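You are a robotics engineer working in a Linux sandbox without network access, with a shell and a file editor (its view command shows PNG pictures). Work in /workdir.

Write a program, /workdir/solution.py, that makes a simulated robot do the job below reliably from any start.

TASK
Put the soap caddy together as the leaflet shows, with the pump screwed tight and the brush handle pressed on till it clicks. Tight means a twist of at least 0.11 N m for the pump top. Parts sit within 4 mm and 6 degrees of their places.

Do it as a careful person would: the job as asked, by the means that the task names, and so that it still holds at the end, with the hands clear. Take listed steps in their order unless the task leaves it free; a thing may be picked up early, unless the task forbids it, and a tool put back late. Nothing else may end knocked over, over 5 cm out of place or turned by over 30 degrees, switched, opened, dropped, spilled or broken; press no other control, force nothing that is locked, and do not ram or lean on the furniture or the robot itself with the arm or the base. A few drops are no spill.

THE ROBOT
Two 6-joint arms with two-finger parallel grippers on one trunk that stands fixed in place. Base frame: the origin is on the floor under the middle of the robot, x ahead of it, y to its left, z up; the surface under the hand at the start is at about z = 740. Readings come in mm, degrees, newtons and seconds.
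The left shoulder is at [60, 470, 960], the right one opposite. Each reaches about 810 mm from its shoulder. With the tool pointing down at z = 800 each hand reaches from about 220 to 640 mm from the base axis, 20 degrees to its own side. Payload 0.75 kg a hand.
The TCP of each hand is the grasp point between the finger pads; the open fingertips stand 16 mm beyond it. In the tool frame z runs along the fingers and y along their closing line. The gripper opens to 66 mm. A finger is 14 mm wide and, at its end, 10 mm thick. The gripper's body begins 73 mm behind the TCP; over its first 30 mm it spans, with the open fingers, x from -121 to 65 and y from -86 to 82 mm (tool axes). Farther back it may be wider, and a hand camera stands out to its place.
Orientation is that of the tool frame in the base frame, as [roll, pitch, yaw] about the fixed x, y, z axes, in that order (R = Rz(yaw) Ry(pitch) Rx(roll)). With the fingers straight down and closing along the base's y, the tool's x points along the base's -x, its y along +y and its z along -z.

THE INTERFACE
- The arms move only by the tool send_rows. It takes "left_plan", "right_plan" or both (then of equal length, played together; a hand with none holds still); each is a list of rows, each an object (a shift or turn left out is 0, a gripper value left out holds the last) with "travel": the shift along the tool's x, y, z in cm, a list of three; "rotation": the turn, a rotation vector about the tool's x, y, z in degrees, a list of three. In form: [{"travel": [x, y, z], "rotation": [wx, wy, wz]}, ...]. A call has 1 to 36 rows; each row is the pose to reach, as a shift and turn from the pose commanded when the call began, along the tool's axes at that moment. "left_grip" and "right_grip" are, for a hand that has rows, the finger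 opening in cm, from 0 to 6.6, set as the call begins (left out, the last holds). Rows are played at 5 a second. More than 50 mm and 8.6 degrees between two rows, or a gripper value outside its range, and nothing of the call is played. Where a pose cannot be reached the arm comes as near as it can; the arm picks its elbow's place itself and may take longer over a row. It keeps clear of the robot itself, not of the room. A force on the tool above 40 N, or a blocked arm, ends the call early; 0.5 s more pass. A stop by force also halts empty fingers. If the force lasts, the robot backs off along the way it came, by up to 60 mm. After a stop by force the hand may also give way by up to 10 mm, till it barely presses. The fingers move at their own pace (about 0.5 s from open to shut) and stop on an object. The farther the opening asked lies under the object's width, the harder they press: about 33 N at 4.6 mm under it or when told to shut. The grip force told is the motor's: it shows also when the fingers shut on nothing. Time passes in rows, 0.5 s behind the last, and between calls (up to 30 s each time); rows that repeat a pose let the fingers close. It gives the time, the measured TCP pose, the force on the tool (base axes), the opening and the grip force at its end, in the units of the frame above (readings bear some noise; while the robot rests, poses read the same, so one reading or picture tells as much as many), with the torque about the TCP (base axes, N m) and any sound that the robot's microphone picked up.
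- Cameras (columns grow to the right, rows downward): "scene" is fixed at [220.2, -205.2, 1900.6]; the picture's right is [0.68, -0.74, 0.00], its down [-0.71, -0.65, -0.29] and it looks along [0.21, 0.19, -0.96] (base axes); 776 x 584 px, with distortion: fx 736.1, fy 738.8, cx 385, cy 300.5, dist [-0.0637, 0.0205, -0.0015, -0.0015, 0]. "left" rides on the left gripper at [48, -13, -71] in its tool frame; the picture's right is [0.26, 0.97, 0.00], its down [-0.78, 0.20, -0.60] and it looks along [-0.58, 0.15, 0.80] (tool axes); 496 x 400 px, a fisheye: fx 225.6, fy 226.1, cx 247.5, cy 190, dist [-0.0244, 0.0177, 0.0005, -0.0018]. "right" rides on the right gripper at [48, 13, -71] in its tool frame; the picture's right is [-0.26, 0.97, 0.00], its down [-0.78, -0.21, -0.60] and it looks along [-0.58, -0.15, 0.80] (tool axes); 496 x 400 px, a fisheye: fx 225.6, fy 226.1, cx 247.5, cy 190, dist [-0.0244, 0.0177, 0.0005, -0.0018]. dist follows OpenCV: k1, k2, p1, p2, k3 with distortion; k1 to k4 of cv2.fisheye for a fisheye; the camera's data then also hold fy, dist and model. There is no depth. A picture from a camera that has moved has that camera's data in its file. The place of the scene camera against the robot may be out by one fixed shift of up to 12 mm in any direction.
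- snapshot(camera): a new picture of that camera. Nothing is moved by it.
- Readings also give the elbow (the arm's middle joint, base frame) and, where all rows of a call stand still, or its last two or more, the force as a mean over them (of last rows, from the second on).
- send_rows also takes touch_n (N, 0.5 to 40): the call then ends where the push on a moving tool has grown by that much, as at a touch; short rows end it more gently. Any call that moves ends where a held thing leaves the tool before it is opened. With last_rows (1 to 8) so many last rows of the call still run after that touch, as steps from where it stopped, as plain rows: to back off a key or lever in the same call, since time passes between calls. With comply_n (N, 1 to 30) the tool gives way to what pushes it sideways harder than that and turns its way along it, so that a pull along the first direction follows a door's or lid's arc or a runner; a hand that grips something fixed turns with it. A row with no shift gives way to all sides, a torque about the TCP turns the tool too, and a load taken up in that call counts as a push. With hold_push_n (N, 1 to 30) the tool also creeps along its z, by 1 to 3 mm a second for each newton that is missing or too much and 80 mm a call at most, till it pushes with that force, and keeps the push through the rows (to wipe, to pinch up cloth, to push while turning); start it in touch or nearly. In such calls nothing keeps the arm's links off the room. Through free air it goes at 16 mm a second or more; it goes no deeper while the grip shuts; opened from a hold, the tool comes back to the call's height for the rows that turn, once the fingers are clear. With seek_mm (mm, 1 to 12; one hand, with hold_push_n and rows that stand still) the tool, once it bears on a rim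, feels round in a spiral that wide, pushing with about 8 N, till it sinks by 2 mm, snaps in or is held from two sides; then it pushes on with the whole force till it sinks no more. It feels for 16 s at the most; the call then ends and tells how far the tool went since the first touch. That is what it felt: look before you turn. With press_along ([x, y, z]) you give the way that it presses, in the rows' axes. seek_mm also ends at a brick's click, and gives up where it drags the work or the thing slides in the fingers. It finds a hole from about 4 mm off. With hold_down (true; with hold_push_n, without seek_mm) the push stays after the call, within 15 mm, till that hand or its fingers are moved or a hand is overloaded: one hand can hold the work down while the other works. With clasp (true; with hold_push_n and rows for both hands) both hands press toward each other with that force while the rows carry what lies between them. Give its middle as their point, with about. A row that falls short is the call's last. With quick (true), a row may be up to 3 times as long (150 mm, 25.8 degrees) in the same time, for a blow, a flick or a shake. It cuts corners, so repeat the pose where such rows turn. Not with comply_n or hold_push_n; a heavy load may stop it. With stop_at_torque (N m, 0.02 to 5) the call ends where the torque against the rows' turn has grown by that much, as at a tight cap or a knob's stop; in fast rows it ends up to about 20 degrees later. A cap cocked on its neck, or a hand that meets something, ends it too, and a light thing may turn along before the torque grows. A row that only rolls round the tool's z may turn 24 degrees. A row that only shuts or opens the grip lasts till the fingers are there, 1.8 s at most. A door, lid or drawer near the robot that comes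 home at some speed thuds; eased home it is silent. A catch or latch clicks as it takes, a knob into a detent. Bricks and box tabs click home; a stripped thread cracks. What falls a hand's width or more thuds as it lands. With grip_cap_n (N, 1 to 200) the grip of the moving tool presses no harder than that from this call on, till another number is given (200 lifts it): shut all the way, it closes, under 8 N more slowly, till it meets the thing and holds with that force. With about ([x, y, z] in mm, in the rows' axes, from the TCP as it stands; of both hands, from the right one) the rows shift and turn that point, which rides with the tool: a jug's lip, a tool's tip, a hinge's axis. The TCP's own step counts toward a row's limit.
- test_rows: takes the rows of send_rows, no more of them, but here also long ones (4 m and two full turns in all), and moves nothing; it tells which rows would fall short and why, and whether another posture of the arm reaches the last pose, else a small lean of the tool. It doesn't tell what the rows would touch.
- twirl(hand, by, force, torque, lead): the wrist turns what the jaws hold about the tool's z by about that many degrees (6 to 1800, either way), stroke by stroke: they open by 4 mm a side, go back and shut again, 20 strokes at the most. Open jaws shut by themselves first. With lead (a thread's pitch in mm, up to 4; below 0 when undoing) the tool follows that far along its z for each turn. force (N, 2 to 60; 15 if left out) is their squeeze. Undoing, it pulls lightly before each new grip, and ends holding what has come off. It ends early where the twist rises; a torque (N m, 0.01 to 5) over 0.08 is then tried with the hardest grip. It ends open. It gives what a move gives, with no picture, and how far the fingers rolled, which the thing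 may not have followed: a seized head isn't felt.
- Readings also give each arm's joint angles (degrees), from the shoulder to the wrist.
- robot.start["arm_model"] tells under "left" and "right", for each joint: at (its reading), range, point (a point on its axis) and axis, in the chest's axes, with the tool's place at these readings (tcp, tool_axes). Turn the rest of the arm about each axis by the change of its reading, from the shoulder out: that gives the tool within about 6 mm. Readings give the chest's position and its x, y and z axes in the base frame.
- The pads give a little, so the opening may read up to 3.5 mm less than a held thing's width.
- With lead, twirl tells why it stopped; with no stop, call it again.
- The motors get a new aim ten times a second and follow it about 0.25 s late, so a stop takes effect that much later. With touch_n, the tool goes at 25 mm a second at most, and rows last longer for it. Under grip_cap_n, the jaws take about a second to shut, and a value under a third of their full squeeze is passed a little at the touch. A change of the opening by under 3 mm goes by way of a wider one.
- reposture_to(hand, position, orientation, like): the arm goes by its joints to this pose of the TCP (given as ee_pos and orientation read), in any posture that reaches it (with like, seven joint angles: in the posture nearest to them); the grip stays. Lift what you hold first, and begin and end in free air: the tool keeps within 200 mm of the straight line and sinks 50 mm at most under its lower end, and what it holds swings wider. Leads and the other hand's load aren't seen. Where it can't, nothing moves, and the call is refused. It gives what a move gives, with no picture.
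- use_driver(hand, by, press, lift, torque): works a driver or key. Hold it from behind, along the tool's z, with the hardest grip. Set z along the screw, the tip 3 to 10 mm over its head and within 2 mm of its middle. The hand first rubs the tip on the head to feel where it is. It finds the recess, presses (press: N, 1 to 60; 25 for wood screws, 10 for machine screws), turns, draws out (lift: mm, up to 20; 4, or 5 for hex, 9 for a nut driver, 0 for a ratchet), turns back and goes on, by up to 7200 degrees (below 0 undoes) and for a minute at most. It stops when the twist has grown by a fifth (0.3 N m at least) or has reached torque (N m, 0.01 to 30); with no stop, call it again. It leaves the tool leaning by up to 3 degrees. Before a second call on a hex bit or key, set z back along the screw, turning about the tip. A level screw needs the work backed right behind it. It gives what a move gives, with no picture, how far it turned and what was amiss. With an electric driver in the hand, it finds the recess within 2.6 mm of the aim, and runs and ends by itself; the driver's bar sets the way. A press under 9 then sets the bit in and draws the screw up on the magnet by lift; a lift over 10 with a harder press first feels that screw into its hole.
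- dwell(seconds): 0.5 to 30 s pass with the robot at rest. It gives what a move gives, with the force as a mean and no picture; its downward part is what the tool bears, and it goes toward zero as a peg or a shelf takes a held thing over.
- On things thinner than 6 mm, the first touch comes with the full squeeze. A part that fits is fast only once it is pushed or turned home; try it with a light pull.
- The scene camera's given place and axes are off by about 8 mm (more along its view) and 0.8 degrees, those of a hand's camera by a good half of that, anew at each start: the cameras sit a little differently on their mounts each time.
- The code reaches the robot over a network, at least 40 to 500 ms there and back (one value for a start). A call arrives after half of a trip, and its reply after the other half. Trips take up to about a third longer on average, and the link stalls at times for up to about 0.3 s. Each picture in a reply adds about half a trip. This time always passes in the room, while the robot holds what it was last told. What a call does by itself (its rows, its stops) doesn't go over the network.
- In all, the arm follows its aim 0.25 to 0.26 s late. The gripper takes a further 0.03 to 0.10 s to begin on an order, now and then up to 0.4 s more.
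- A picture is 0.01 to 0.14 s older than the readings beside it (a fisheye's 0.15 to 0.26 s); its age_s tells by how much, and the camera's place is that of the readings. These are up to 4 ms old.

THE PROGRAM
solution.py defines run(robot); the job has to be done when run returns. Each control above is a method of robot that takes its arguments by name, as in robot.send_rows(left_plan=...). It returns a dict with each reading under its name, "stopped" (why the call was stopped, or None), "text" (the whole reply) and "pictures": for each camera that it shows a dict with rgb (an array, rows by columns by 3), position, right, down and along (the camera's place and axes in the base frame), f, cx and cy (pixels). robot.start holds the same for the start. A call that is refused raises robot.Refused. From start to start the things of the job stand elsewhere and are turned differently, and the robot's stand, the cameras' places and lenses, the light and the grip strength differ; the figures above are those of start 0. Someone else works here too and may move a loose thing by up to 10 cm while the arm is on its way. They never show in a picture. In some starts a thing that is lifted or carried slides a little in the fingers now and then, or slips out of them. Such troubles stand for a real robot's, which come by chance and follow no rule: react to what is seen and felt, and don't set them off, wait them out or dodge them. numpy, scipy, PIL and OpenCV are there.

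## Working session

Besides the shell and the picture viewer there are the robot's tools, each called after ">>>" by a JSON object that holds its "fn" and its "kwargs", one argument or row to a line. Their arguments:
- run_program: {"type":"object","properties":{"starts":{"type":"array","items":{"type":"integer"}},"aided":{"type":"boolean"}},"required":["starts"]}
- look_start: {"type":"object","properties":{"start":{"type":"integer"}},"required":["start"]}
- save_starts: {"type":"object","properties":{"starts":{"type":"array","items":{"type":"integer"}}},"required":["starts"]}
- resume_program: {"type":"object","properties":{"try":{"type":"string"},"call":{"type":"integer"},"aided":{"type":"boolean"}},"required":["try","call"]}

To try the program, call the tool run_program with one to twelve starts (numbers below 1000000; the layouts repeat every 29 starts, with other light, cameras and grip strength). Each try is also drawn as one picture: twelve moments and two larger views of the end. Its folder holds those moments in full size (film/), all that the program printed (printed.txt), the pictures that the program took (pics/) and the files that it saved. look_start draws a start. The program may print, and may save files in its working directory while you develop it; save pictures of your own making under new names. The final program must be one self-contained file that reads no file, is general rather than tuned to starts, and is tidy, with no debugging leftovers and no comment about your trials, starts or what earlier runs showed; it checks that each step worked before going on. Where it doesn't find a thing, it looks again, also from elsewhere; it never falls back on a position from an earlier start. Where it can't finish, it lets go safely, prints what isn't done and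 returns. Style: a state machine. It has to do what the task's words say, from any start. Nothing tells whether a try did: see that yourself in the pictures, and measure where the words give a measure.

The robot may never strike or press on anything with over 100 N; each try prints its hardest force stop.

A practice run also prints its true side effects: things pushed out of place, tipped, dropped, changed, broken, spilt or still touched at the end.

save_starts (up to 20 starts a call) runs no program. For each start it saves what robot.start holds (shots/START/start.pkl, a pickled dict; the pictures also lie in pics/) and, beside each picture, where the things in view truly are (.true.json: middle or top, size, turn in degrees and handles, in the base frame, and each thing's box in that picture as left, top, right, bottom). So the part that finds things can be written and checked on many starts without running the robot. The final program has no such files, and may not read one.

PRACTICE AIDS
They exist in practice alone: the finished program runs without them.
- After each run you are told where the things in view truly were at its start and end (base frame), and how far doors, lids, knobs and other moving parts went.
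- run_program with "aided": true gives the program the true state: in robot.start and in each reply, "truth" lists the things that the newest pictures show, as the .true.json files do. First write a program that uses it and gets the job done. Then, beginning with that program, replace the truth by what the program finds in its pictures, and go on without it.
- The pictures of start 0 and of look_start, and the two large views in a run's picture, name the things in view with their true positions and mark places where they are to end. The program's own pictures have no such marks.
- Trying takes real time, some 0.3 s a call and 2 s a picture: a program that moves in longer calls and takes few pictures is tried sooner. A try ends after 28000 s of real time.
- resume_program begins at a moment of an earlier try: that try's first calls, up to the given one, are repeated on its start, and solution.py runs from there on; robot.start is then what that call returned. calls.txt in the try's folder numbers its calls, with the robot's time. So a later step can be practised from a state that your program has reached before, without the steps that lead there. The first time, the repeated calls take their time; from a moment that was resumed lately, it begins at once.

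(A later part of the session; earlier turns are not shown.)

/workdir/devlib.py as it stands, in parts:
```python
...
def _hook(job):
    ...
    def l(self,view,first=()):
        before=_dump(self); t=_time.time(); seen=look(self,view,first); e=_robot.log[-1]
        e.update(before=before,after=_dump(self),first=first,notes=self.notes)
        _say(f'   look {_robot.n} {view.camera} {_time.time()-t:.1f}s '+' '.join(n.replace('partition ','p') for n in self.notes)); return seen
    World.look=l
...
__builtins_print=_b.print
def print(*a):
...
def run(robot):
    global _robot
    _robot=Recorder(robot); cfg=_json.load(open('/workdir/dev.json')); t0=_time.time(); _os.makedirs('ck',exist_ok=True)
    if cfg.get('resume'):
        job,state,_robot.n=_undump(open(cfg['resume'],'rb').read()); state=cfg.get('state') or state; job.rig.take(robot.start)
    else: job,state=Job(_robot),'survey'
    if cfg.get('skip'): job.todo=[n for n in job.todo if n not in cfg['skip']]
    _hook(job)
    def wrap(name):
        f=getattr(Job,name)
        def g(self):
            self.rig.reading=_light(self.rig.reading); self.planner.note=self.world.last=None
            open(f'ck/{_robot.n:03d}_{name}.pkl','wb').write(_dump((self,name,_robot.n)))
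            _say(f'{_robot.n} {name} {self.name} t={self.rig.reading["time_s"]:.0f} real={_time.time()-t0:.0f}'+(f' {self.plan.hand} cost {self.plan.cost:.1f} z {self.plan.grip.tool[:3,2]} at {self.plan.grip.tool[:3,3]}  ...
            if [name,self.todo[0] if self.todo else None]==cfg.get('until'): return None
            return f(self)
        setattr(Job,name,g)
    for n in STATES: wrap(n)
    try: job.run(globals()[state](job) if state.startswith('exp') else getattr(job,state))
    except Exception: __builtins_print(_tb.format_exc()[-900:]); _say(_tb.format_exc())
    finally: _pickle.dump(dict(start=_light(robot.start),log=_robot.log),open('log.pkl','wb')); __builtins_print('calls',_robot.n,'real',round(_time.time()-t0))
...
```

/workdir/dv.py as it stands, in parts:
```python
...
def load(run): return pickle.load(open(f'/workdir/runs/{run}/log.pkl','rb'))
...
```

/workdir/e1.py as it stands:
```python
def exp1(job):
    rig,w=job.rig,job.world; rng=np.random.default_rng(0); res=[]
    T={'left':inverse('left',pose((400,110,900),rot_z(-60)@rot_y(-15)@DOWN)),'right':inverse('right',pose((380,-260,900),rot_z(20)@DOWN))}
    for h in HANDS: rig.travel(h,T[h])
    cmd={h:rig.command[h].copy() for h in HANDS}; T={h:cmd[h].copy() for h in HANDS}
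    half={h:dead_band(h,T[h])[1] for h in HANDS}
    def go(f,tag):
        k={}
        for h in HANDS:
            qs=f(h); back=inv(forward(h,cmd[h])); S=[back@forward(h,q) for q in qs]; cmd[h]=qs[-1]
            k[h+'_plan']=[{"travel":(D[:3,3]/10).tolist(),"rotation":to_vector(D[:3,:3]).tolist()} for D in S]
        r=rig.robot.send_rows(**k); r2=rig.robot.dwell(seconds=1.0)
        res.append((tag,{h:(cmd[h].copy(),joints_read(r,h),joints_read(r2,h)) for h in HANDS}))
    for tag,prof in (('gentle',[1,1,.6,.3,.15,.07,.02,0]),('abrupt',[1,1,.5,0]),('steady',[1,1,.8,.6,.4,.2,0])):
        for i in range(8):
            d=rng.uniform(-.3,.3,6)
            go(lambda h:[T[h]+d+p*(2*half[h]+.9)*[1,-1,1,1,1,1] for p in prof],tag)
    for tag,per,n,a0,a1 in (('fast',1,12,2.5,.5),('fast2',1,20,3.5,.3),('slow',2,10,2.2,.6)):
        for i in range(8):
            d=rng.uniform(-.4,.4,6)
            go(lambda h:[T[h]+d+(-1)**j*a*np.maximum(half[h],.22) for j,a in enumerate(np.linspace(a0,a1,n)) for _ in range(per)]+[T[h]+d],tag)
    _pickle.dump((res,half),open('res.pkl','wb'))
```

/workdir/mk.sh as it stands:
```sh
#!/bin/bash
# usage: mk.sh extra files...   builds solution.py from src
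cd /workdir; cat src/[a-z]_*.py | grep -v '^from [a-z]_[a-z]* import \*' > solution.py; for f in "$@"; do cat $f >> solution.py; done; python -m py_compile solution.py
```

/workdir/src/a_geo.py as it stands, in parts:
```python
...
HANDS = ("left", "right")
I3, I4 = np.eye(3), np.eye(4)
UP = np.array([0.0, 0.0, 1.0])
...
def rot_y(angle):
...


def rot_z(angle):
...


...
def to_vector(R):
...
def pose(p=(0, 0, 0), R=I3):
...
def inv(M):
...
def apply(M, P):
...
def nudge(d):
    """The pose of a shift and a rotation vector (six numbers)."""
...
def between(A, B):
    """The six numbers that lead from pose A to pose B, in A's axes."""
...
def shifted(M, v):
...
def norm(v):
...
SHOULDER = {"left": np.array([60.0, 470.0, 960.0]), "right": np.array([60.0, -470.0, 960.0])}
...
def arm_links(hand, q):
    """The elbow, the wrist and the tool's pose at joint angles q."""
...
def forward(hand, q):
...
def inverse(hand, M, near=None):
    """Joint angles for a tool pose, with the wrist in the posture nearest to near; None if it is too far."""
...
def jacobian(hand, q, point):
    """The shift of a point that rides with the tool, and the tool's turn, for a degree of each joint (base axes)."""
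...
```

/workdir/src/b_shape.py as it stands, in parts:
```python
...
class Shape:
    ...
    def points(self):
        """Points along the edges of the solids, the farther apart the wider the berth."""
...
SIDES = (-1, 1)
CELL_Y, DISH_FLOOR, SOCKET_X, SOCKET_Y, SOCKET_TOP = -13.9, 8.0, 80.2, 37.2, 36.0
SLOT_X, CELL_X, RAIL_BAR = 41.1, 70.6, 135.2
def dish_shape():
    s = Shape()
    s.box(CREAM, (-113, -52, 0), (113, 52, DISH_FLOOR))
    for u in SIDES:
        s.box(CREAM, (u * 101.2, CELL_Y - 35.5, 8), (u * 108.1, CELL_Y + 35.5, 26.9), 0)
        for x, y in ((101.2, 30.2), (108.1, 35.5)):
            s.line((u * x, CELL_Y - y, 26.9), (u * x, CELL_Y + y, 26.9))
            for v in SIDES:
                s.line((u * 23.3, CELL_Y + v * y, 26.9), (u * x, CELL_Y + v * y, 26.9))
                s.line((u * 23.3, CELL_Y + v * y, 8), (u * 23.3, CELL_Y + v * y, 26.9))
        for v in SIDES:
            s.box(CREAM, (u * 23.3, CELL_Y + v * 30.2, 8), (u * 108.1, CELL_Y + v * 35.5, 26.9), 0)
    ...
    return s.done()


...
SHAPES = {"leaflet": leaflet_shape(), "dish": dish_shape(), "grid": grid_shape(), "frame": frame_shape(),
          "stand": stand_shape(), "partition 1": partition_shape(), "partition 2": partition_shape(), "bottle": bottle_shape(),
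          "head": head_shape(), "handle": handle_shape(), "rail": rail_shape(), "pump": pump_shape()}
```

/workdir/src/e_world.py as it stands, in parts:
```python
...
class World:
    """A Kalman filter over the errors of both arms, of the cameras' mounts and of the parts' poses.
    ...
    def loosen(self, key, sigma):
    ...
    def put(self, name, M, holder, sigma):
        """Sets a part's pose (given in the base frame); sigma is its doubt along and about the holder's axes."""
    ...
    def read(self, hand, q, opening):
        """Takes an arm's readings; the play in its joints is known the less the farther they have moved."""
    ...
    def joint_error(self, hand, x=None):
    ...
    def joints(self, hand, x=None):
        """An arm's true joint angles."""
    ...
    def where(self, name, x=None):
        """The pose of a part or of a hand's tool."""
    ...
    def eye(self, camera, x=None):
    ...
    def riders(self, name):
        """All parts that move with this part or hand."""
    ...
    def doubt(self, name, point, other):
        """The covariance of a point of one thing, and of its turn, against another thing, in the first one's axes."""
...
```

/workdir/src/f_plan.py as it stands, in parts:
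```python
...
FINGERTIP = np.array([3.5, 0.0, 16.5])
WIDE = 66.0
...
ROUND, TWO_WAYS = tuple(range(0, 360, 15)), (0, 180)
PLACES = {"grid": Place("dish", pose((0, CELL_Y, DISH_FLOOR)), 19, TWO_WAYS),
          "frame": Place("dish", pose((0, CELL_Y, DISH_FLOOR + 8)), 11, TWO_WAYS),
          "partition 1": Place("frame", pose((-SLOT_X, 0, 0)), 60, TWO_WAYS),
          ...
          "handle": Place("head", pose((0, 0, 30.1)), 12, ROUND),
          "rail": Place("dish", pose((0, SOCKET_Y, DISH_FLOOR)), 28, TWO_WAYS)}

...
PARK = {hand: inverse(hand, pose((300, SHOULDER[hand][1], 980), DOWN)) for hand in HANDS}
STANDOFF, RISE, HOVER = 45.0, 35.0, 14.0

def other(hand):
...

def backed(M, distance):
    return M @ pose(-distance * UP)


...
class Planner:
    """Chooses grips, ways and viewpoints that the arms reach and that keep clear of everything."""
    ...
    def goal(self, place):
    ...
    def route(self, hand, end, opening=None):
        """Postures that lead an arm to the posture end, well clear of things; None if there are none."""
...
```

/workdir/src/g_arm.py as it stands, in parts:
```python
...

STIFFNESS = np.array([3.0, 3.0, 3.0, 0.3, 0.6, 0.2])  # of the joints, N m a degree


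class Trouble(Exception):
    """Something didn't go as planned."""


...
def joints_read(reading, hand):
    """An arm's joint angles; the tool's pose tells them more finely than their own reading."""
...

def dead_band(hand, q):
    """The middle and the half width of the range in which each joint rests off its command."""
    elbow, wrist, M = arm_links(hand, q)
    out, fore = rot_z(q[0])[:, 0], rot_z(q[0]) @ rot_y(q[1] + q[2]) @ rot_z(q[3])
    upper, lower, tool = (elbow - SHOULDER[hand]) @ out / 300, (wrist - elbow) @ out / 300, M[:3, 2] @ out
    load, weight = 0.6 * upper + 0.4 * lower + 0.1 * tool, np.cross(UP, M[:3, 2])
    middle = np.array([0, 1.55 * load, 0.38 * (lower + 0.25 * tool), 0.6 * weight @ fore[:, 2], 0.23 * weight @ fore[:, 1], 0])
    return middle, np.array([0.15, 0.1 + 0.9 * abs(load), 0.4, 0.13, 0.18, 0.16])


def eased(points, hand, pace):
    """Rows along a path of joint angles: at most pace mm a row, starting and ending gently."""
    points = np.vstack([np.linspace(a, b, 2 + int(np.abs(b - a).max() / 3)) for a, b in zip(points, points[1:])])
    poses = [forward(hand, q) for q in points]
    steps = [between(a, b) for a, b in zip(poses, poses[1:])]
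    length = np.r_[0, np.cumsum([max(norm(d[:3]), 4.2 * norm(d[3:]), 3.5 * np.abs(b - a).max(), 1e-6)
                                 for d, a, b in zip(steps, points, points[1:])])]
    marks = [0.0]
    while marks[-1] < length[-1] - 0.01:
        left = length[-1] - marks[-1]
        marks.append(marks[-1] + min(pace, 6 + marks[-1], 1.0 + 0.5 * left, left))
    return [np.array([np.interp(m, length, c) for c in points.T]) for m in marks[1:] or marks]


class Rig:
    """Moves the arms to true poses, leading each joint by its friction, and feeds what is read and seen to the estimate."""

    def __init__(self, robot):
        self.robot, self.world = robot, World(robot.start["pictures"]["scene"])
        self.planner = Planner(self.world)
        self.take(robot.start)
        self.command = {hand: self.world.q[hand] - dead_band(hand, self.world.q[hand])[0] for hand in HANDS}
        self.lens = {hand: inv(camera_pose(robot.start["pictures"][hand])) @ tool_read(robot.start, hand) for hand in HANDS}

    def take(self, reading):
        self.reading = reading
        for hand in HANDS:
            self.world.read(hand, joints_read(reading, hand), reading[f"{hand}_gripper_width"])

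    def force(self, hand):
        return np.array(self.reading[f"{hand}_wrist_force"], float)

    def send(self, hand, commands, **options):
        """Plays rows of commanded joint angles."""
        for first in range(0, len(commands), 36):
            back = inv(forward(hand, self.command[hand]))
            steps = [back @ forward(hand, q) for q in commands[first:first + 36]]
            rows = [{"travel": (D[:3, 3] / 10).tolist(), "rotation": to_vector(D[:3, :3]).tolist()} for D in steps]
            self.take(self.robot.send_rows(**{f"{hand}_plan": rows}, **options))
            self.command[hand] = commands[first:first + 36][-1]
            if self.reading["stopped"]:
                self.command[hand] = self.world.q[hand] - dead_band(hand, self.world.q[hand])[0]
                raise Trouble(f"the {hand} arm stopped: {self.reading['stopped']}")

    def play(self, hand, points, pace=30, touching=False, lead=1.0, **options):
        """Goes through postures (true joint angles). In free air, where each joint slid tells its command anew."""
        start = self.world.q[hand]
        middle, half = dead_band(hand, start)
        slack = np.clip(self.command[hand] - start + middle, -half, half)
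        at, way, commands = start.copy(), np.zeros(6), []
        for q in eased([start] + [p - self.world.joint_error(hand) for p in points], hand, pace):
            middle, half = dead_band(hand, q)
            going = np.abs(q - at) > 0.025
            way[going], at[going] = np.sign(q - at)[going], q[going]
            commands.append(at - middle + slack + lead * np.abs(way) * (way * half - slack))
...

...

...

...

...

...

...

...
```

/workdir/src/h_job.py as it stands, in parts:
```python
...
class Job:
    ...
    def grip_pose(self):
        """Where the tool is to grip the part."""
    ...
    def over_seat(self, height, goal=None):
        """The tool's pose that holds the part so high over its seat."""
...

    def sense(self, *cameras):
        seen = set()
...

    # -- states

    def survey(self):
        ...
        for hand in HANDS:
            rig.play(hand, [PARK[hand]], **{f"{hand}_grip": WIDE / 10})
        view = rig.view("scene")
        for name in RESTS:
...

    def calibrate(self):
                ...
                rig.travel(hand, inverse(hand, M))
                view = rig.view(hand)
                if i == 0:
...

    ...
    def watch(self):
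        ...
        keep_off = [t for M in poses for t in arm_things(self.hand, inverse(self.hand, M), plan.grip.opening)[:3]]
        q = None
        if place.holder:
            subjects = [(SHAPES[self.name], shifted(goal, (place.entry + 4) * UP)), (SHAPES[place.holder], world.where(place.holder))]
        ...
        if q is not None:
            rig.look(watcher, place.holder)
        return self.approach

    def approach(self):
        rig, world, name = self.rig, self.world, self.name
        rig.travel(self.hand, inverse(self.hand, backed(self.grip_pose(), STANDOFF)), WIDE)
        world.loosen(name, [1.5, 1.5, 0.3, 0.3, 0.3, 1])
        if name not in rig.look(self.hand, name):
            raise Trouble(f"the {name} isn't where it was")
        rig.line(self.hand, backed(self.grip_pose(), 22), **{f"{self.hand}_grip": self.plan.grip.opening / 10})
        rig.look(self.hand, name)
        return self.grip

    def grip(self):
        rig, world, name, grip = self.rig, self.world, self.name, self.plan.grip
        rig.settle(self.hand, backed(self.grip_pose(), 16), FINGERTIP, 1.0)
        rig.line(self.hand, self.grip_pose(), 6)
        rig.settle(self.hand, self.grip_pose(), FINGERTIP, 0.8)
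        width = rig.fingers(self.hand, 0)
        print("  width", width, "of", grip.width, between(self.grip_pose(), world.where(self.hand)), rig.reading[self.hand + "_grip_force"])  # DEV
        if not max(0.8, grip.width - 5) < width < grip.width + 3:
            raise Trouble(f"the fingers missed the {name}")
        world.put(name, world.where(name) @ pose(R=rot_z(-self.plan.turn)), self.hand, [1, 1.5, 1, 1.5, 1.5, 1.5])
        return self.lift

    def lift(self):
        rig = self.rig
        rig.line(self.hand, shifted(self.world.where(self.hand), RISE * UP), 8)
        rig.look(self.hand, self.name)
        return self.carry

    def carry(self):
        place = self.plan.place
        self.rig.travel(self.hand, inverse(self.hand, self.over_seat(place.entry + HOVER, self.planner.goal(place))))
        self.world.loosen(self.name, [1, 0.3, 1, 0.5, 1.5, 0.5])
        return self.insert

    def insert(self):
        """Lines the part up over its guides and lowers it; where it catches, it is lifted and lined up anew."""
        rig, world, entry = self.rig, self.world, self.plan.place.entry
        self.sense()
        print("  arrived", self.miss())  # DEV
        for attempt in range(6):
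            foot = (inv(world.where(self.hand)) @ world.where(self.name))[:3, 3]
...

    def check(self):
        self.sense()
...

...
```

>>> {"fn": "resume_program", "kwargs": {
  "try": "012_start13",
  "call": 17
}}

```text
start 13: the program ran to its end; ended at 208 s after 67 calls; force stops 0; side effects: none; picture: runs/013_start13/film.png
truly, at the start (base frame, mm): drip dish middle [360.0, -88.0, 758.0], turned 76.0 degrees; bamboo grid middle [513.0, -71.0, 744.0], turned -102.0 degrees; caddy frame middle [579.0, 206.0, 770.0], turned -55.0 degrees; bamboo partition middle [595.0, -236.0, 785.0], turned -84.0 degrees; bamboo partition middle [599.0, -281.0, 785.0], turned -84.0 degrees; soap bottle middle [477.0, -257.0, 795.0], turned -167.0 degrees; brush head middle [429.0, -364.0, 761.0], turned 148.0 degrees; cloth rail middle [391.0, 185.0, 747.0], turned -86.0 degrees; pump top middle [596.0, -146.0, 756.0], turned 136.0 degrees; brush handle middle [300.0, -373.0, 767.0], turned -13.0 degrees; parts stand middle [600.0, -286.0, 781.0], turned -84.0 degrees; teal mailer left inner wall middle [363.0, -506.0, 741.0], turned to 0.0 degrees (shut 90.0, open 0.0); teal mailer left wall top middle [363.0, -540.0, 741.0], turned to 0.0 degrees (shut 90.0, open 0.0); check valve middle [350.0, 317.0, 754.0], turned -90.0 degrees; teal mailer left outer wall middle [363.0, -575.0, 741.0], turned to -0.0 degrees (shut 90.0, open 0.0)
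truly, at the end (base frame, mm): drip dish middle [360.0, -88.0, 758.0], turned 76.0 degrees; bamboo grid middle [513.0, -71.0, 744.0], turned -102.0 degrees; caddy frame middle [579.0, 206.0, 770.0], turned -55.0 degrees; bamboo partition middle [595.0, -236.0, 785.0], turned -84.0 degrees; bamboo partition middle [599.0, -281.0, 785.0], turned -84.0 degrees; soap bottle middle [477.0, -257.0, 795.0], turned -167.0 degrees; brush head middle [429.0, -364.0, 761.0], turned 148.0 degrees; cloth rail middle [391.0, 185.0, 747.0], turned -86.0 degrees; pump top middle [596.0, -146.0, 756.0], turned 136.0 degrees; brush handle middle [300.0, -373.0, 767.0], turned -13.0 degrees; parts stand middle [600.0, -286.0, 781.0], turned -84.0 degrees; check valve middle [350.0, 317.0, 754.0], turned -90.0 degrees; hose nozzle middle [455.0, 340.0, 762.0], turned -90.0 degrees; teal mailer left inner wall middle [363.0, -506.0, 741.0], turned to 0.0 degrees (shut 90.0, open 0.0); check valve middle [350.0, 365.0, 754.0], turned -90.0 degrees; teal mailer left wall top middle [363.0, -540.0, 741.0], turned to 0.0 degrees (shut 90.0, open 0.0)
truly, parts that move: teal mailer left inner wall turns from 90 (shut) to 0 (open) degrees: 0 at the start, 0 to 0 on the way, 0 at the end; teal mailer left wall top turns from 90 (shut) to 0 (open) degrees: 0 at the start, 0 to 0 on the way, 0 at the end; teal mailer left outer wall turns from 90 (shut) to 0 (open) degrees: -0 at the start, -0 to -0 on the way, -0 at the end; teal mailer left front ear turns from 90 (shut) to 0 (open) degrees: -0 at the start, -0 to -0 on the way, -0 at the end; teal mailer left back ear turns from 90 (shut) to 0 (open) degrees: 0 at the start, 0 to 0 on the way, 0 at the end
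tion.py", line 1699, in run
    try: job.run(globals()[state](job) if state.startswith('exp') else getattr(job,state))
                 ~~~~~~~~~~~~~~~~^^^^^
  File "solution.py", line 1724, in exp1
    go(lambda h:[T[h]+d+(-1)**j*a*np.maximum(half[h],.22) for j,a in enumerate(np.linspace(a0,a1,n)) for _ in range(per)]+[T[h]+d],tag)
    ~~^^^^^^^^^^^^^^^^^^^^^^^^^^^^^^^^^^^^^^^^^^^^^^^^^^^^^^^^^^^^^^^^^^^^^^^^^^^^^^^^^^^^^^^^^^^^^^^^^^^^^^^^^^^^^^^^^^^^^^^^^^^^^^^^^
  File "solution.py", line 1715, in go
    r=rig.robot.send_rows(**k); r2=rig.robot.dwell(seconds=1.0)
  File "solution.py", line 1660, in g
    try: r=f(**k)
           ~^^^^^
    return self._answer()
           ~~~~~~~~~~~~^^
Refused: row 2 steps farther than a row can; nothing moved

calls 84 real 54
```

```bash
cd /workdir; cat > t.py <<'E'
from dv import *
import glob
res,half=pickle.load(open(sorted(glob.glob('runs/*/res.pkl'))[-1],'rb'))
np.set_printoptions(formatter={'float':lambda v:f'{v:6.2f}'})
for h in HANDS:
    print(h,half[h],res[0][1][h][0])
    for tag in dict.fromkeys(t for t,_ in res):
        A=np.array([d[h] for t,d in res if t==tag]); off=A[:,2]-A[:,0]
        P=np.array([forward(h,a[2])[:3,3]-forward(h,a[0])[:3,3] for a in A])
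        print(f'{tag:7}',off.mean(0),'sd',off.std(0),'late',np.abs(A[:,2]-A[:,1]).mean(0),'mm',P.std(0))
E
python t.py
```

```text
Traceback (most recent call last):
  File "/workdir/t.py", line 3, in <module>
    res,half=pickle.load(open(sorted(glob.glob('runs/*/res.pkl'))[-1],'rb'))
                              ~~~~~~~~~~~~~~~~~~~~~~~~~~~~~~~~~~~^^^^
IndexError: list index out of range
```

```bash
cd /workdir; sed -i "s/(('fast',1,12,2.5,.5),('fast2',1,20,3.5,.3),('slow',2,10,2.2,.6))/(('fast',1,12,1.7,.5),('fast2',1,20,2.2,.3),('slow',2,10,1.7,.6))/; s/a\*np.maximum(half\[h\],.22)/a*np.maximum(half[h],.22)*[1,-1,1,1,1,1]/" e1.py; ./mk.sh devlib.py e1.py
```

```text
(no output)
```

>>> {"fn": "resume_program", "kwargs": {
  "try": "012_start13",
  "call": 17
}}

```text
start 13: the program ran to its end; ended at 312 s after 98 calls; force stops 0; side effects: none; picture: runs/014_start13/film.png
truly, at the start (base frame, mm): drip dish middle [360.0, -88.0, 758.0], turned 76.0 degrees; bamboo grid middle [513.0, -71.0, 744.0], turned -102.0 degrees; caddy frame middle [579.0, 206.0, 770.0], turned -55.0 degrees; bamboo partition middle [595.0, -236.0, 785.0], turned -84.0 degrees; bamboo partition middle [599.0, -281.0, 785.0], turned -84.0 degrees; soap bottle middle [477.0, -257.0, 795.0], turned -167.0 degrees; brush head middle [429.0, -364.0, 761.0], turned 148.0 degrees; cloth rail middle [391.0, 185.0, 747.0], turned -86.0 degrees; pump top middle [596.0, -146.0, 756.0], turned 136.0 degrees; brush handle middle [300.0, -373.0, 767.0], turned -13.0 degrees; parts stand middle [600.0, -286.0, 781.0], turned -84.0 degrees; teal mailer left inner wall middle [363.0, -506.0, 741.0], turned to 0.0 degrees (shut 90.0, open 0.0); teal mailer left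 wall top middle [363.0, -540.0, 741.0], turned to 0.0 degrees (shut 90.0, open 0.0); check valve middle [350.0, 317.0, 754.0], turned -90.0 degrees; teal mailer left outer wall middle [363.0, -575.0, 741.0], turned to -0.0 degrees (shut 90.0, open 0.0)
truly, at the end (base frame, mm): drip dish middle [360.0, -88.0, 758.0], turned 76.0 degrees; bamboo grid middle [513.0, -71.0, 744.0], turned -102.0 degrees; caddy frame middle [579.0, 206.0, 770.0], turned -55.0 degrees; bamboo partition middle [595.0, -236.0, 785.0], turned -84.0 degrees; bamboo partition middle [599.0, -281.0, 785.0], turned -84.0 degrees; soap bottle middle [477.0, -257.0, 795.0], turned -167.0 degrees; brush head middle [429.0, -364.0, 761.0], turned 148.0 degrees; cloth rail middle [391.0, 185.0, 747.0], turned -86.0 degrees; pump top middle [596.0, -146.0, 756.0], turned 136.0 degrees; brush handle middle [300.0, -373.0, 767.0], turned -13.0 degrees; check valve middle [350.0, 317.0, 754.0], turned -90.0 degrees; parts stand middle [600.0, -286.0, 781.0], turned -84.0 degrees; hose nozzle middle [455.0, 340.0, 762.0], turned -90.0 degrees; teal mailer left inner wall middle [363.0, -506.0, 741.0], turned to 0.0 degrees (shut 90.0, open 0.0); check valve middle [350.0, 365.0, 754.0], turned -90.0 degrees; teal mailer left wall top middle [363.0, -540.0, 741.0], turned to 0.0 degrees (shut 90.0, open 0.0)
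truly, parts that move: teal mailer left inner wall turns from 90 (shut) to 0 (open) degrees: 0 at the start, 0 to 0 on the way, 0 at the end; teal mailer left wall top turns from 90 (shut) to 0 (open) degrees: 0 at the start, 0 to 0 on the way, 0 at the end; teal mailer left outer wall turns from 90 (shut) to 0 (open) degrees: -0 at the start, -0 to -0 on the way, -0 at the end; teal mailer left front ear turns from 90 (shut) to 0 (open) degrees: -0 at the start, -0 to -0 on the way, -0 at the end
calls 115 real 97
```

```bash
cd /workdir; python t.py
```

```text
left [  0.15   0.76   0.40   0.13   0.18   0.16] [-44.07  21.91  90.08  -7.22  50.76  14.79]
gentle  [  0.22   0.54   0.54   0.32   0.48   0.17] sd [  0.03   0.08   0.11   0.15   0.15   0.21] late [  0.01   0.04   0.06   0.03   0.07   0.05] mm [  0.32   0.59   0.27]
abrupt  [  0.19   0.44   0.80   0.12   0.26   0.18] sd [  0.13   0.08   0.14   0.20   0.17   0.25] late [  0.01   0.05   0.08   0.07   0.08   0.05] mm [  0.68   0.61   0.31]
steady  [  0.24   0.44   0.69   0.20   0.40   0.14] sd [  0.07   0.11   0.20   0.17   0.16   0.24] late [  0.02   0.04   0.07   0.04   0.11   0.05] mm [  0.44   0.58   0.27]
fast    [  0.10   1.13   0.32   0.04   0.25   0.05] sd [  0.05   0.18   0.13   0.12   0.10   0.16] late [  0.01   0.01   0.04   0.03   0.05   0.03] mm [  0.37   0.69   1.46]
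fast2   [  0.08   1.19   0.27   0.10   0.23   0.06] sd [  0.08   0.11   0.09   0.14   0.16   0.21] late [  0.01   0.03   0.06   0.02   0.07   0.02] mm [  0.37   0.39   1.10]
slow    [  0.05   1.34   0.23   0.06   0.32   0.06] sd [  0.05   0.11   0.13   0.07   0.15   0.20] late [  0.01   0.02   0.04   0.03   0.05   0.03] mm [  0.42   0.32   0.71]
right [  0.15   0.63   0.40   0.13   0.18   0.16] [ 32.51  11.03 105.59  -0.03  61.66  14.80]
gentle  [  0.21   0.35   0.60   0.35   0.45  -0.01] sd [  0.07   0.08   0.08   0.12   0.15   0.12] late [  0.02   0.02   0.05   0.02   0.06   0.03] mm [  0.45   0.31   0.26]
abrupt  [  0.25   0.40   0.59   0.18   0.45   0.08] sd [  0.09   0.09   0.12   0.15   0.13   0.17] late [  0.02   0.02   0.06   0.05   0.10   0.09] mm [  0.59   0.53   0.33]
steady  [  0.29   0.34   0.60   0.16   0.46   0.04] sd [  0.08   0.06   0.14   0.15   0.13   0.15] late [  0.03   0.04   0.08   0.06   0.08   0.07] mm [  0.62   0.54   0.44]
fast    [  0.10   0.90   0.30   0.14   0.35  -0.08] sd [  0.07   0.21   0.11   0.12   0.19   0.22] late [  0.01   0.02   0.05   0.00   0.03   0.01] mm [  0.41   0.43   1.33]
fast2   [  0.06   0.93   0.26   0.12   0.27  -0.16] sd [  0.07   0.07   0.09   0.09   0.11   0.09] late [  0.02   0.02   0.03   0.02   0.03   0.03] mm [  0.28   0.41   0.48]
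slow    [  0.12   1.00   0.29   0.00   0.25  -0.06] sd [  0.06   0.09   0.09   0.06   0.15   0.13] late [  0.01   0.01   0.02   0.00   0.03   0.03] mm [  0.36   0.31   0.42]
```

```bash
cd /workdir; cat > t.py <<'E'
from dv import *
import glob
res,half=pickle.load(open(sorted(glob.glob('runs/*/res.pkl'))[-1],'rb'))
np.set_printoptions(formatter={'float':lambda v:f'{v:6.2f}'})
for h in HANDS:
    for tag in ('gentle','slow'):
        A=np.array([d[h] for t,d in res if t==tag]); c0=forward(h,A[:,0].mean(0))
        E=np.array([between(forward(h,a[0]),forward(h,a[2])) for a in A]); C=np.array([between(c0,forward(h,a[0])) for a in A])
        print(h,tag,E.std(0))
        for c,e,a in zip(C,E-E.mean(0),A): print(c,e,a[2]-a[0]-(A[:,2]-A[:,0]).mean(0))
E
python t.py
```

```text
left gentle [  0.52   0.41   0.29   0.09   0.14   0.19]
[ -1.94  -0.48  -1.86   0.18  -0.31   0.07] [  0.45  -0.37   0.05   0.08   0.02   0.19] [ -0.01  -0.05   0.11  -0.09  -0.02   0.25]
[  1.42   0.59   1.61  -0.12   0.36  -0.17] [ -0.17   0.34   0.01  -0.01   0.14   0.12] [  0.03   0.10  -0.20   0.05   0.23   0.10]
[  0.69   0.52  -1.44   0.13  -0.01  -0.25] [  0.09  -0.01  -0.50  -0.02  -0.09   0.31] [ -0.00  -0.13   0.13   0.00  -0.10   0.31]
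[ -2.16  -1.98  -1.00   0.19  -0.29   0.13] [  0.03   0.52   0.15  -0.05   0.10   0.03] [  0.03   0.08  -0.11   0.09   0.12  -0.00]
[  2.30   0.52   1.01  -0.15   0.35   0.23] [  0.40   0.39  -0.38  -0.04   0.05  -0.18] [  0.05  -0.07   0.06   0.06   0.05  -0.17]
[ -1.57   1.01  -1.07  -0.16  -0.27  -0.07] [ -1.18  -0.81   0.17   0.18  -0.33  -0.13] [ -0.02   0.01  -0.00  -0.33  -0.29   0.05]
[  2.53  -1.00   3.37   0.18   0.48  -0.16] [ -0.19   0.11   0.49  -0.02   0.00  -0.29] [ -0.01   0.09  -0.06   0.02  -0.03  -0.30]
[ -1.24   0.80  -0.66  -0.25  -0.31   0.22] [  0.56  -0.17   0.01  -0.12   0.11  -0.05] [ -0.06  -0.04   0.07   0.20   0.04  -0.25]
left slow [  0.48   0.30   0.66   0.08   0.14   0.14]
[  1.93  -3.85   2.66   0.28   0.53   0.40] [  0.91  -0.54   1.13  -0.00   0.20   0.05] [ -0.08   0.09   0.10   0.08  -0.00  -0.05]
[ -2.72   0.94  -0.29  -0.24  -0.38   0.06] [ -0.43   0.48  -1.13  -0.03  -0.21  -0.02] [  0.07  -0.16   0.05  -0.05  -0.09   0.07]
[  0.64   1.79   0.01   0.06   0.16  -0.62] [  0.31   0.31  -0.73  -0.07  -0.08  -0.14] [  0.03  -0.18   0.18   0.04  -0.09  -0.14]
[  1.80  -0.55   1.23   0.22   0.34  -0.37] [ -0.33  -0.05   0.31   0.02  -0.04   0.07] [ -0.01   0.06  -0.04  -0.05  -0.05   0.10]
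[ -2.12  -2.99  -1.82   0.26  -0.48  -0.34] [ -0.05  -0.13   0.25  -0.15  -0.14  -0.30] [ -0.08  -0.05   0.15   0.13  -0.28  -0.44]
[ -1.28   0.93  -0.50  -0.10  -0.05   0.45] [ -0.58   0.17  -0.24   0.08  -0.02   0.05] [  0.05   0.06  -0.18  -0.09   0.13   0.14]
[  1.46   1.79  -0.63  -0.29   0.07   0.30] [ -0.29  -0.12  -0.04   0.04   0.06   0.10] [ -0.00   0.07  -0.14   0.00   0.14   0.09]
[  0.34   1.94  -0.71  -0.19  -0.19   0.12] [  0.45  -0.12   0.45   0.11   0.22   0.18] [  0.02   0.12  -0.12  -0.06   0.23   0.24]
right gentle [  0.47   0.26   0.26   0.11   0.12   0.13]
[ -1.46  -0.41  -1.86   0.19  -0.32   0.08] [ -0.39   0.25   0.40  -0.04  -0.06  -0.02] [  0.00   0.07  -0.02   0.03  -0.12  -0.03]
[  0.97   0.56   1.39  -0.13   0.36  -0.19] [  0.25  -0.50  -0.05  -0.02   0.06   0.16] [ -0.08  -0.04   0.04   0.04   0.05   0.05]
[  1.18   0.12  -0.91   0.19  -0.00  -0.23] [  0.99   0.21  -0.51  -0.04   0.13   0.19] [  0.03  -0.13   0.08   0.08   0.16   0.18]
[ -2.00  -1.49  -1.28   0.14  -0.31   0.15] [ -0.44   0.18   0.02  -0.09  -0.27  -0.20] [ -0.00  -0.08   0.13   0.02  -0.32  -0.21]
[  2.09   0.39   1.24  -0.15   0.36   0.21] [ -0.04   0.31   0.09   0.11  -0.03  -0.14] [  0.11   0.02  -0.02  -0.12  -0.02   0.02]
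[ -1.26   1.09  -1.12  -0.18  -0.27  -0.11] [ -0.54  -0.11   0.28  -0.17   0.09   0.08] [ -0.14   0.13  -0.14   0.22   0.05  -0.16]
[  1.55  -1.21   3.11   0.21   0.47  -0.09] [ -0.06  -0.13  -0.08   0.13  -0.04  -0.05] [  0.05  -0.01  -0.01  -0.16   0.01   0.07]
[ -1.03   0.95  -0.62  -0.28  -0.30   0.18] [  0.24  -0.21  -0.15   0.13   0.12  -0.01] [  0.03   0.03  -0.08  -0.11   0.19   0.07]
right slow [  0.33   0.38   0.43   0.06   0.14   0.09]
[  1.05  -3.25   2.18   0.20   0.51   0.47] [  0.17   0.24   0.17  -0.02   0.06   0.09] [  0.02   0.03   0.00   0.05   0.03   0.09]
[ -2.71   1.27  -0.78  -0.29  -0.37   0.00] [  0.06  -0.61  -0.62  -0.04   0.15  -0.03] [ -0.12  -0.01  -0.12   0.08   0.27  -0.20]
[  0.68   1.23   0.07   0.14   0.17  -0.62] [ -0.23   0.20   0.22   0.02   0.01   0.18] [  0.03   0.07  -0.06  -0.03   0.00   0.22]
[  1.46  -0.83   1.26   0.27   0.33  -0.31] [ -0.36   0.25   0.61   0.11   0.04  -0.03] [  0.07   0.16  -0.10  -0.11   0.01   0.10]
[ -1.70  -2.46  -1.71   0.21  -0.49  -0.30] [  0.50   0.42   0.25  -0.04   0.17  -0.05] [  0.03   0.05  -0.02   0.08   0.13  -0.05]
[ -1.19   1.05  -0.83  -0.11  -0.04   0.41] [ -0.38  -0.65  -0.67  -0.01  -0.19   0.06] [ -0.09  -0.14   0.05  -0.03  -0.09  -0.01]
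[  1.79   1.50  -0.04  -0.28   0.08   0.25] [  0.48   0.09   0.29   0.06  -0.01  -0.08] [  0.07  -0.04   0.12  -0.05  -0.08   0.01]
[  0.66   1.49  -0.19  -0.15  -0.18   0.10] [ -0.24   0.05  -0.25  -0.08  -0.24  -0.14] [ -0.01  -0.13   0.13   0.02  -0.26  -0.16]
```

```bash
cd /workdir; python - <<'E'
s=open('src/g_arm.py').read()
a=s.index('def dead_band'); b=s.index('def eased')
s=s[:a]+'''def dead_band(hand, q):
    """The middle and the half width of the range in which each joint rests off its command."""
    elbow, wrist, M = arm_links(hand, q)
    out, fore = rot_z(q[0])[:, 0], rot_z(q[0]) @ rot_y(q[1] + q[2]) @ rot_z(q[3])
    upper, lower, tool = (elbow - SHOULDER[hand]) @ out / 300, (wrist - elbow) @ out / 300, M[:3, 2] @ out
    load, weight = 0.6 * upper + 0.4 * lower + 0.1 * tool, np.cross(UP, M[:3, 2])
    middle = np.array([0, 1.55 * load, 0.38 * (lower + 0.25 * tool), 0.6 * weight @ fore[:, 2], 0.23 * weight @ fore[:, 1], 0])
    return middle, np.array([0.17, 0.1 + 0.9 * abs(load), 0.37, 0.2, 0.2, 0.16])


class Friction:
    """Learns by how much an arm's dead bands are shifted and widened, from where its joints come to rest."""

    def __init__(self, hand):
        self.hand = hand
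        self.x, self.P = np.r_[np.zeros(6), np.ones(6)], np.diag([0.3] * 6 + [0.2] * 6) ** 2

    def band(self, q):
        middle, half = dead_band(self.hand, q)
        return middle + self.x[:6], half * self.x[6:]

    def drift(self, sigma):
        self.P[:6, :6] += np.diag(sigma * np.array([0.6, 1, 1, 1, 1, 1])) ** 2

    def learn(self, q, command, way):
        """Takes in a posture that the joints slid into, each in its way (0 for one that didn't)."""
        middle, half = self.band(q)
        slid = way != 0
        H = np.c_[np.eye(6), -np.diag(way * dead_band(self.hand, q)[1])][slid]
        scatter = np.linalg.pinv(jacobian(self.hand, q, forward(self.hand, q)[:3, 3]), 0.01) * ([0.35] * 3 + [0.12] * 3)
        spread = H @ self.P @ H.T + (scatter @ scatter.T + 0.06**2 * np.eye(6))[np.ix_(slid, slid)]
        miss = (q - command - middle + way * half)[slid]
        if slid.any() and np.abs(miss).max() < 1.5:
            gain = self.P @ H.T @ np.linalg.inv(spread)
            self.x, self.P = self.x + gain @ miss, self.P - gain @ H @ self.P


'''+s[b:]
a=s.index('class Rig')
s=s[:a]+'''class Rig:
    """Moves the arms to true poses, leading each joint by its friction, and feeds what is read and seen to the estimate."""

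    def __init__(self, robot):
        self.robot, self.world = robot, World(robot.start["pictures"]["scene"])
        self.planner = Planner(self.world)
        self.friction = {hand: Friction(hand) for hand in HANDS}
        self.take(robot.start)
        self.command = {hand: self.world.q[hand] - dead_band(hand, self.world.q[hand])[0] for hand in HANDS}

    def take(self, reading):
        self.reading = reading
        for hand in HANDS:
            self.world.read(hand, joints_read(reading, hand), reading[f"{hand}_gripper_width"])

    def force(self, hand):
        return np.array(self.reading.get(f"{hand}_mean force", self.reading[f"{hand}_wrist_force"]), float)

    def send(self, hand, commands, **options):
        """Plays rows of commanded joint angles."""
        rows = []
        for a, b in zip([self.command[hand], *commands], commands):
            d = between(forward(hand, a), forward(hand, b))
            rows += list(np.linspace(a, b, 2 + int(max(norm(d[:3]) / 48, norm(d[3:]) / 8.3)))[1:])
        for first in range(0, len(rows), 36):
            back = inv(forward(hand, self.command[hand]))
            steps = [back @ forward(hand, q) for q in rows[first:first + 36]]
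            plan = [{"travel": (D[:3, 3] / 10).tolist(), "rotation": to_vector(D[:3, :3]).tolist()} for D in steps]
            self.take(self.robot.send_rows(**{f"{hand}_plan": plan}, **options))
            self.command[hand] = rows[first:first + 36][-1]
            if self.reading["stopped"]:
                self.command[hand] = self.world.q[hand]
                self.friction[hand].drift(0.5)
                raise Trouble(f"the {hand} arm stopped: {self.reading['stopped']}")

    def play(self, hand, postures, touching=False, **options):
        """Goes through postures (true joint angles), one a row. A joint that has hardly to move is left to stick."""
        friction, start = self.friction[hand], self.world.q[hand]
        at, way, run, commands = start.copy(), np.zeros(6), np.zeros(6), []
        for q in postures - self.world.joint_error(hand):
            step = q - at
            onward = step * way > 0
            going = onward | (np.abs(step) > 0.12)
            run[going] = (onward * run + np.abs(step))[going]
            way[going], at[going] = np.sign(step)[going], q[going]
            middle, half = friction.band(q)
            commands.append(at - middle + way * half)
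        self.send(hand, commands, **options)
        friction.drift(np.clip(0.01 * np.abs(at - start).max(), 0.02, 0.25))
        self.note = self.world.q[hand] - at, way * (run > 0.4)  # DEV
        if not touching:
            friction.learn(self.world.q[hand], commands[-1], way * (run > 0.4))

    def posture(self, hand, M):
        q = inverse(hand, M, self.world.joints(hand))
        if q is None:
            raise Trouble(f"the {hand} arm doesn't reach")
        return q

    def line(self, hand, M, pace=12, **options):
        """Moves the tool straight to a pose."""
        start = self.world.where(hand)
        d = between(start, M)
        way = [self.posture(hand, start @ nudge(f * d)) for f in np.linspace(0, 1, 2 + int(norm(d[:3]) / 12))]
        self.play(hand, eased(way, hand, pace), **options)

    def arrive(self, hand, M, point, along, within, tries=3):
        """Brings the tool to a pose from which it will go along a direction, till a point (in its frame) is within so many mm.

        A joint at rest jumps when it breaks free, so all of them take a short run-up, as much along that direction as may be.
        """
        q = self.posture(hand, M)
        J = jacobian(hand, q, apply(M, point))
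        sideways = I3 - np.outer(along, along)
        ahead = np.linalg.pinv(J, 0.01) @ np.r_[6 * along, 0, 0, 0]
        runs = [np.where(np.abs(ahead) > 0.2, np.sign(ahead), signs) * np.maximum(np.abs(ahead), RUN_UP)
                for signs in itertools.product(SIDES, repeat=6)]
        run = min(runs, key=lambda r: norm(sideways @ J[:3] @ r) - 0.5 * along @ J[:3] @ r)
        for _ in range(tries):
            now = self.world.where(hand)
            miss = apply(now, point) - apply(M, point)
            if norm(sideways @ miss) < within and abs(miss @ along) < 1 + within and norm(between(now, M)[3:]) < 0.3 + 0.2 * within:
                return
            start = eased([self.world.joints(hand), q - run], hand, 10)
            self.play(hand, np.r_[start[:max(1, len(start) - 3)], [q - f * run for f in (1, 1, 0.6, 0.3, 0.13, 0.04, 0)]])
            print("    arrive", apply(self.world.where(hand), point) - apply(M, point), self.note[0] * 10)  # DEV

    def travel(self, hand, q, opening=None):
        """Takes an arm to a posture by a clear way; the other arm makes room if it has to."""
        way = self.planner.route(hand, q, opening)
        if way is None and np.abs(self.world.joints(other(hand)) - PARK[other(hand)]).max() > 5 and not self.world.riders(other(hand)):
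            self.travel(other(hand), PARK[other(hand)])
            way = self.planner.route(hand, q, opening)
        if way is None:
            raise Trouble(f"the {hand} arm has no clear way")
        self.play(hand, eased([self.world.joints(hand), *way], hand, 30), **({} if opening is None else {f"{hand}_grip": opening / 10}))

    def relax(self, hand):
        """Lets an arm stop pushing."""
        self.play(hand, np.array([self.world.joints(hand)]), touching=True)

    def fingers(self, hand, opening, **options):
        self.send(hand, [self.command[hand]], **{f"{hand}_grip": float(opening) / 10}, **options)
        return self.world.opening[hand]

    def views(self, *cameras):
        pictures = [self.robot.snapshot(camera=camera)["pictures"][camera] for camera in cameras]
        return [self.world.view(camera, cam) for camera, cam in zip(cameras, pictures)]

    def look(self, cameras, *first):
        """Takes pictures and refines the estimate with them. Gives the parts that were seen."""
        return {name for view in self.views(*cameras) for name in self.world.look(view, first)}
'''
s=s.replace('''    return [np.array([np.interp(m, length, c) for c in points.T]) for m in marks[1:] or marks]''','''    return np.column_stack([np.interp(marks[1:] or marks, length, c) for c in points.T])''')
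s=s.replace('''

class Trouble''','''RUN_UP = np.array([0.5, 0.6, 0.7, 0.7, 0.7, 0.7])


class Trouble''').replace("N m a degree\n\nRUN","N m a degree\nRUN")
open('src/g_arm.py','w').write(s)

s=open('src/b_shape.py').read()
s=s.replace("-13.9, 8.0, 80.2, 37.2, 36.0","-13.9, 10.0, 80.2, 37.2, 36.0").replace("(113, 52, DISH_FLOOR))","(113, 52, 8))")
open('src/b_shape.py','w').write(s)

s=open('src/f_plan.py').read()
s=s.replace('DISH_FLOOR)), 19, TWO','DISH_FLOOR)), 17, TWO').replace('DISH_FLOOR + 8)), 11,','DISH_FLOOR + 8)), 9,').replace('DISH_FLOOR)), 28, TWO','DISH_FLOOR)), 26, TWO')
s=s.replace('''def backed(M, distance):''','''def sunk(name, grip):
    """How far a part reaches in between the fingers, near enough to be touched by them."""
    x, y, z = (apply(inv(grip.tool), SHAPES[name].points) - FINGERTIP).T
    return -z[(np.abs(x) < 9 - 0.3 * z) & (np.abs(y) > grip.width / 2 - 8) & (np.abs(y) < grip.opening / 2 + 12)].min(initial=-5)


def backed(M, distance):''')
s=s.replace("STANDOFF, RISE, HOVER = 45.0, 35.0, 14.0","STANDOFF, RISE, HOVER = 55.0, 35.0, 14.0")
open('src/f_plan.py','w').write(s)

s=open('src/h_job.py').read()
a=s.index('    def sense'); b=s.index('    # -- states')
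s=s[:a]+'''    def sense(self):
        return self.name in self.rig.look((self.hand, other(self.hand)), self.plan.place.holder, self.name)

'''+s[b:]
s=s.replace('''            rig.play(hand, [PARK[hand]], **{f"{hand}_grip": WIDE / 10})
        view = rig.view("scene")''','''            rig.play(hand, eased([world.joints(hand), PARK[hand]], hand, 30), **{f"{hand}_grip": WIDE / 10})
        view, = rig.views("scene")''').replace("view = rig.view(hand)","view, = rig.views(hand)")
s=s.replace('''        q = None
        if place.holder:''','''        keep_off += [(SHAPES[self.name], shifted(goal, h * UP)) for h in (place.entry + HOVER, place.entry + 50)]
        q = None
        if place.holder:''').replace("rig.look(watcher, place.holder)","rig.look([watcher], place.holder)")
a=s.index('    def approach'); b=s.index('    def check')
s=s[:a]+'''    def approach(self):
        rig, world, name, hand = self.rig, self.world, self.name, self.hand
        rig.travel(hand, inverse(hand, backed(self.grip_pose(), STANDOFF)), WIDE)
        world.loosen(name, [1.5, 1.5, 0.3, 0.3, 0.3, 1])
        if name not in rig.look([hand], name):
            raise Trouble(f"the {name} isn't where it was")
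        rig.line(hand, backed(self.grip_pose(), sunk(name, self.plan.grip) + 8), **{f"{hand}_grip": self.plan.grip.opening / 10})
        rig.look([hand], name)
        return self.grip

    def grip(self):
        rig, world, name, hand, grip = self.rig, self.world, self.name, self.hand, self.plan.grip
        M = self.grip_pose()
        rig.arrive(hand, backed(M, sunk(name, grip) + 4), FINGERTIP, M[:3, 2], 1.0)
        rig.line(hand, M, 6, touching=True)
        print("  at grip", between(M, world.where(hand)))  # DEV
        rig.relax(hand)
        width = rig.fingers(hand, 0)
        print("  width", width, "of", grip.width, between(M, world.where(hand)), rig.reading[hand + "_grip_force"])  # DEV
        if not max(0.8, grip.width - 5) < width < grip.width + 3:
            raise Trouble(f"the fingers missed the {name}")
        off = apply(inv(M), apply(world.where(hand), FINGERTIP))[1] * M[:3, 1]
        world.put(name, shifted(world.where(name), off) @ pose(R=rot_z(-self.plan.turn)), hand, [1.5, 0.7, 1.5, 1.5, 2, 1.5])
        rig.friction[hand].drift(0.15)
        return self.lift

    def lift(self):
        rig = self.rig
        rig.line(self.hand, shifted(self.world.where(self.hand), RISE * UP), 8)
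        rig.look([self.hand], self.name)
        return self.carry

    def carry(self):
        place = self.plan.place
        self.rig.travel(self.hand, inverse(self.hand, self.over_seat(place.entry + HOVER, self.planner.goal(place))))
        self.world.loosen(self.name, [2, 0.3, 3, 0.5, 2, 0.5])
        return self.insert

    def insert(self):
        """Lines the part up over its guides and lowers it; where it catches, it is lifted and lined up anew."""
        rig, world, hand, entry = self.rig, self.world, self.hand, self.plan.place.entry
        self.sense()
        print("  arrived", self.miss())  # DEV
        for attempt in range(4):
            foot = (inv(world.where(hand)) @ world.where(self.name))[:3, 3]
            if self.plan.place.holder:
                rig.arrive(hand, self.over_seat(entry + 5), foot, -UP, 1.5, 1)
                self.sense()
                print("  hover", self.miss(), np.sqrt(np.diag(world.doubt(self.name, (0, 0, 0), self.plan.place.holder))))  # DEV
                rig.arrive(hand, self.over_seat(entry + 3), foot, -UP, 0.6, 4)
                print("  settled", self.miss())  # DEV
                rig.line(hand, self.over_seat(entry - 7), 3, touching=True)
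                print("  entered", self.miss())  # DEV
                if self.miss()[2] > entry - 3:
                    continue
            rig.line(hand, self.over_seat(-4), 6, touching=True)
            print("  down", self.miss(), rig.force(hand))  # DEV
            world.loosen(self.name, [0.5, 0.3, 0.5, 0.5, 1, 0.5])
            self.sense()
            print("  seen", self.miss())  # DEV
            if self.miss()[2] < 3:
                return self.release
        raise Trouble(f"the {self.name} doesn't go in")

    def release(self):
        rig, world, name, hand = self.rig, self.world, self.name, self.hand
        rig.relax(hand)
        rig.fingers(hand, self.plan.grip.opening)
        world.put(name, world.where(name), self.plan.place.holder, [1, 1, 0.7, 1, 1, 1])
        rig.line(hand, backed(world.where(hand), STANDOFF), 8)
        return self.check

'''+s[b:]
open('src/h_job.py','w').write(s)

s=open('devlib.py').read()
s=s.replace("e=_robot.log[-1]\n","e=next(e for e in _robot.log[::-1] if e['name']=='snapshot' and e['k']['camera']==view.camera)\n").replace("look {_robot.n} {view","look {e[\"n\"]} {view")
s=s.replace("__builtins_print(_tb.format_exc()[-900:])","__builtins_print(_tb.format_exc()[-300:])")
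open('devlib.py','w').write(s)
E
echo '{"until":["choose","pump"]}' > dev.json; ./mk.sh devlib.py; grep -n RUN_UP src/g_arm.py; sed -n 1,12p src/g_arm.py
```

```text
5:RUN_UP = np.array([0.5, 0.6, 0.7, 0.7, 0.7, 0.7])
149:        runs = [np.where(np.abs(ahead) > 0.2, np.sign(ahead), signs) * np.maximum(np.abs(ahead), RUN_UP)
from f_plan import *
# ---------------------------------------------------------------- moving and looking

STIFFNESS = np.array([3.0, 3.0, 3.0, 0.3, 0.6, 0.2])  # of the joints, N m a degree
RUN_UP = np.array([0.5, 0.6, 0.7, 0.7, 0.7, 0.7])


class Trouble(Exception):
    """Something didn't go as planned."""


def tool_read(reading, hand):
```

>>> {"fn": "run_program", "kwargs": {
  "starts": [13],
  "aided": true
}}

```text
start 13: the program ran to its end; ended at 112 s after 29 calls; force stops 0; side effects: none; picture: runs/015_start13/film.png
truly, at the start (base frame, mm): drip dish middle [360.0, -88.0, 758.0], turned 76.0 degrees; bamboo grid middle [513.0, -71.0, 744.0], turned -102.0 degrees; caddy frame middle [579.0, 206.0, 770.0], turned -55.0 degrees; bamboo partition middle [595.0, -236.0, 785.0], turned -84.0 degrees; bamboo partition middle [599.0, -281.0, 785.0], turned -84.0 degrees; soap bottle middle [477.0, -257.0, 795.0], turned -167.0 degrees; brush head middle [429.0, -364.0, 761.0], turned 148.0 degrees; cloth rail middle [391.0, 185.0, 747.0], turned -86.0 degrees; pump top middle [596.0, -146.0, 756.0], turned 136.0 degrees; brush handle middle [300.0, -373.0, 767.0], turned -13.0 degrees; parts stand middle [600.0, -286.0, 781.0], turned -84.0 degrees; teal mailer left inner wall middle [363.0, -506.0, 741.0], turned to 0.0 degrees (shut 90.0, open 0.0); teal mailer left wall top middle [363.0, -540.0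, 741.0], turned to 0.0 degrees (shut 90.0, open 0.0); check valve middle [350.0, 317.0, 754.0], turned -90.0 degrees; teal mailer left outer wall middle [363.0, -575.0, 741.0], turned to -0.0 degrees (shut 90.0, open 0.0)
truly, at the end (base frame, mm): drip dish middle [360.0, -88.0, 758.0], turned 76.0 degrees; bamboo grid middle [513.0, -73.0, 744.0], turned -101.0 degrees; caddy frame middle [579.0, 206.0, 770.0], turned -55.0 degrees; bamboo partition middle [595.0, -236.0, 785.0], turned -84.0 degrees; bamboo partition middle [599.0, -281.0, 785.0], turned -84.0 degrees; soap bottle middle [477.0, -257.0, 795.0], turned -167.0 degrees; brush head middle [429.0, -364.0, 761.0], turned 148.0 degrees; cloth rail middle [391.0, 185.0, 747.0], turned -86.0 degrees; pump top middle [596.0, -146.0, 756.0], turned 136.0 degrees; brush handle middle [300.0, -373.0, 767.0], turned -13.0 degrees; parts stand middle [600.0, -286.0, 781.0], turned -84.0 degrees; leaflet middle [778.0, -74.0, 873.0], turned -88.0 degrees; check valve middle [350.0, 317.0, 754.0], turned -90.0 degrees; check valve middle [350.0, 365.0, 754.0], turned -90.0 degrees; hose nozzle middle [455.0, 340.0, 762.0], turned -90.0 degrees; hose nozzle middle [455.0, 410.0, 762.0], turned -90.0 degrees
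truly, parts that move: teal mailer left inner wall turns from 90 (shut) to 0 (open) degrees: 0 at the start, 0 to 0 on the way, 0 at the end; teal mailer left wall top turns from 90 (shut) to 0 (open) degrees: 0 at the start, 0 to 0 on the way, 0 at the end; teal mailer left outer wall turns from 90 (shut) to 0 (open) degrees: -0 at the start, -0 to -0 on the way, -0 at the end; teal mailer left front ear turns from 90 (shut) to 0 (open) degrees: -0 at the start, -0 to -0 on the way, -0 at the end; teal mailer left back ear turns from 90 (shut) to 0 (open) degrees: 0 at the start, 0 to 0 on the way, 0 at the end
   ~~~~~~~~~^^^^^^^^^^^^^^^^^^^^^^^^^^^
  File "solution.py", line 1404, in send
    raise Trouble(f"the {hand} arm stopped: {self.reading['stopped']}")
<run_path>.Trouble: the right arm stopped: stopped in row 6 (right hand): the held thing left the tool; the commanded pose is now the measured one

calls 29 real 100
```

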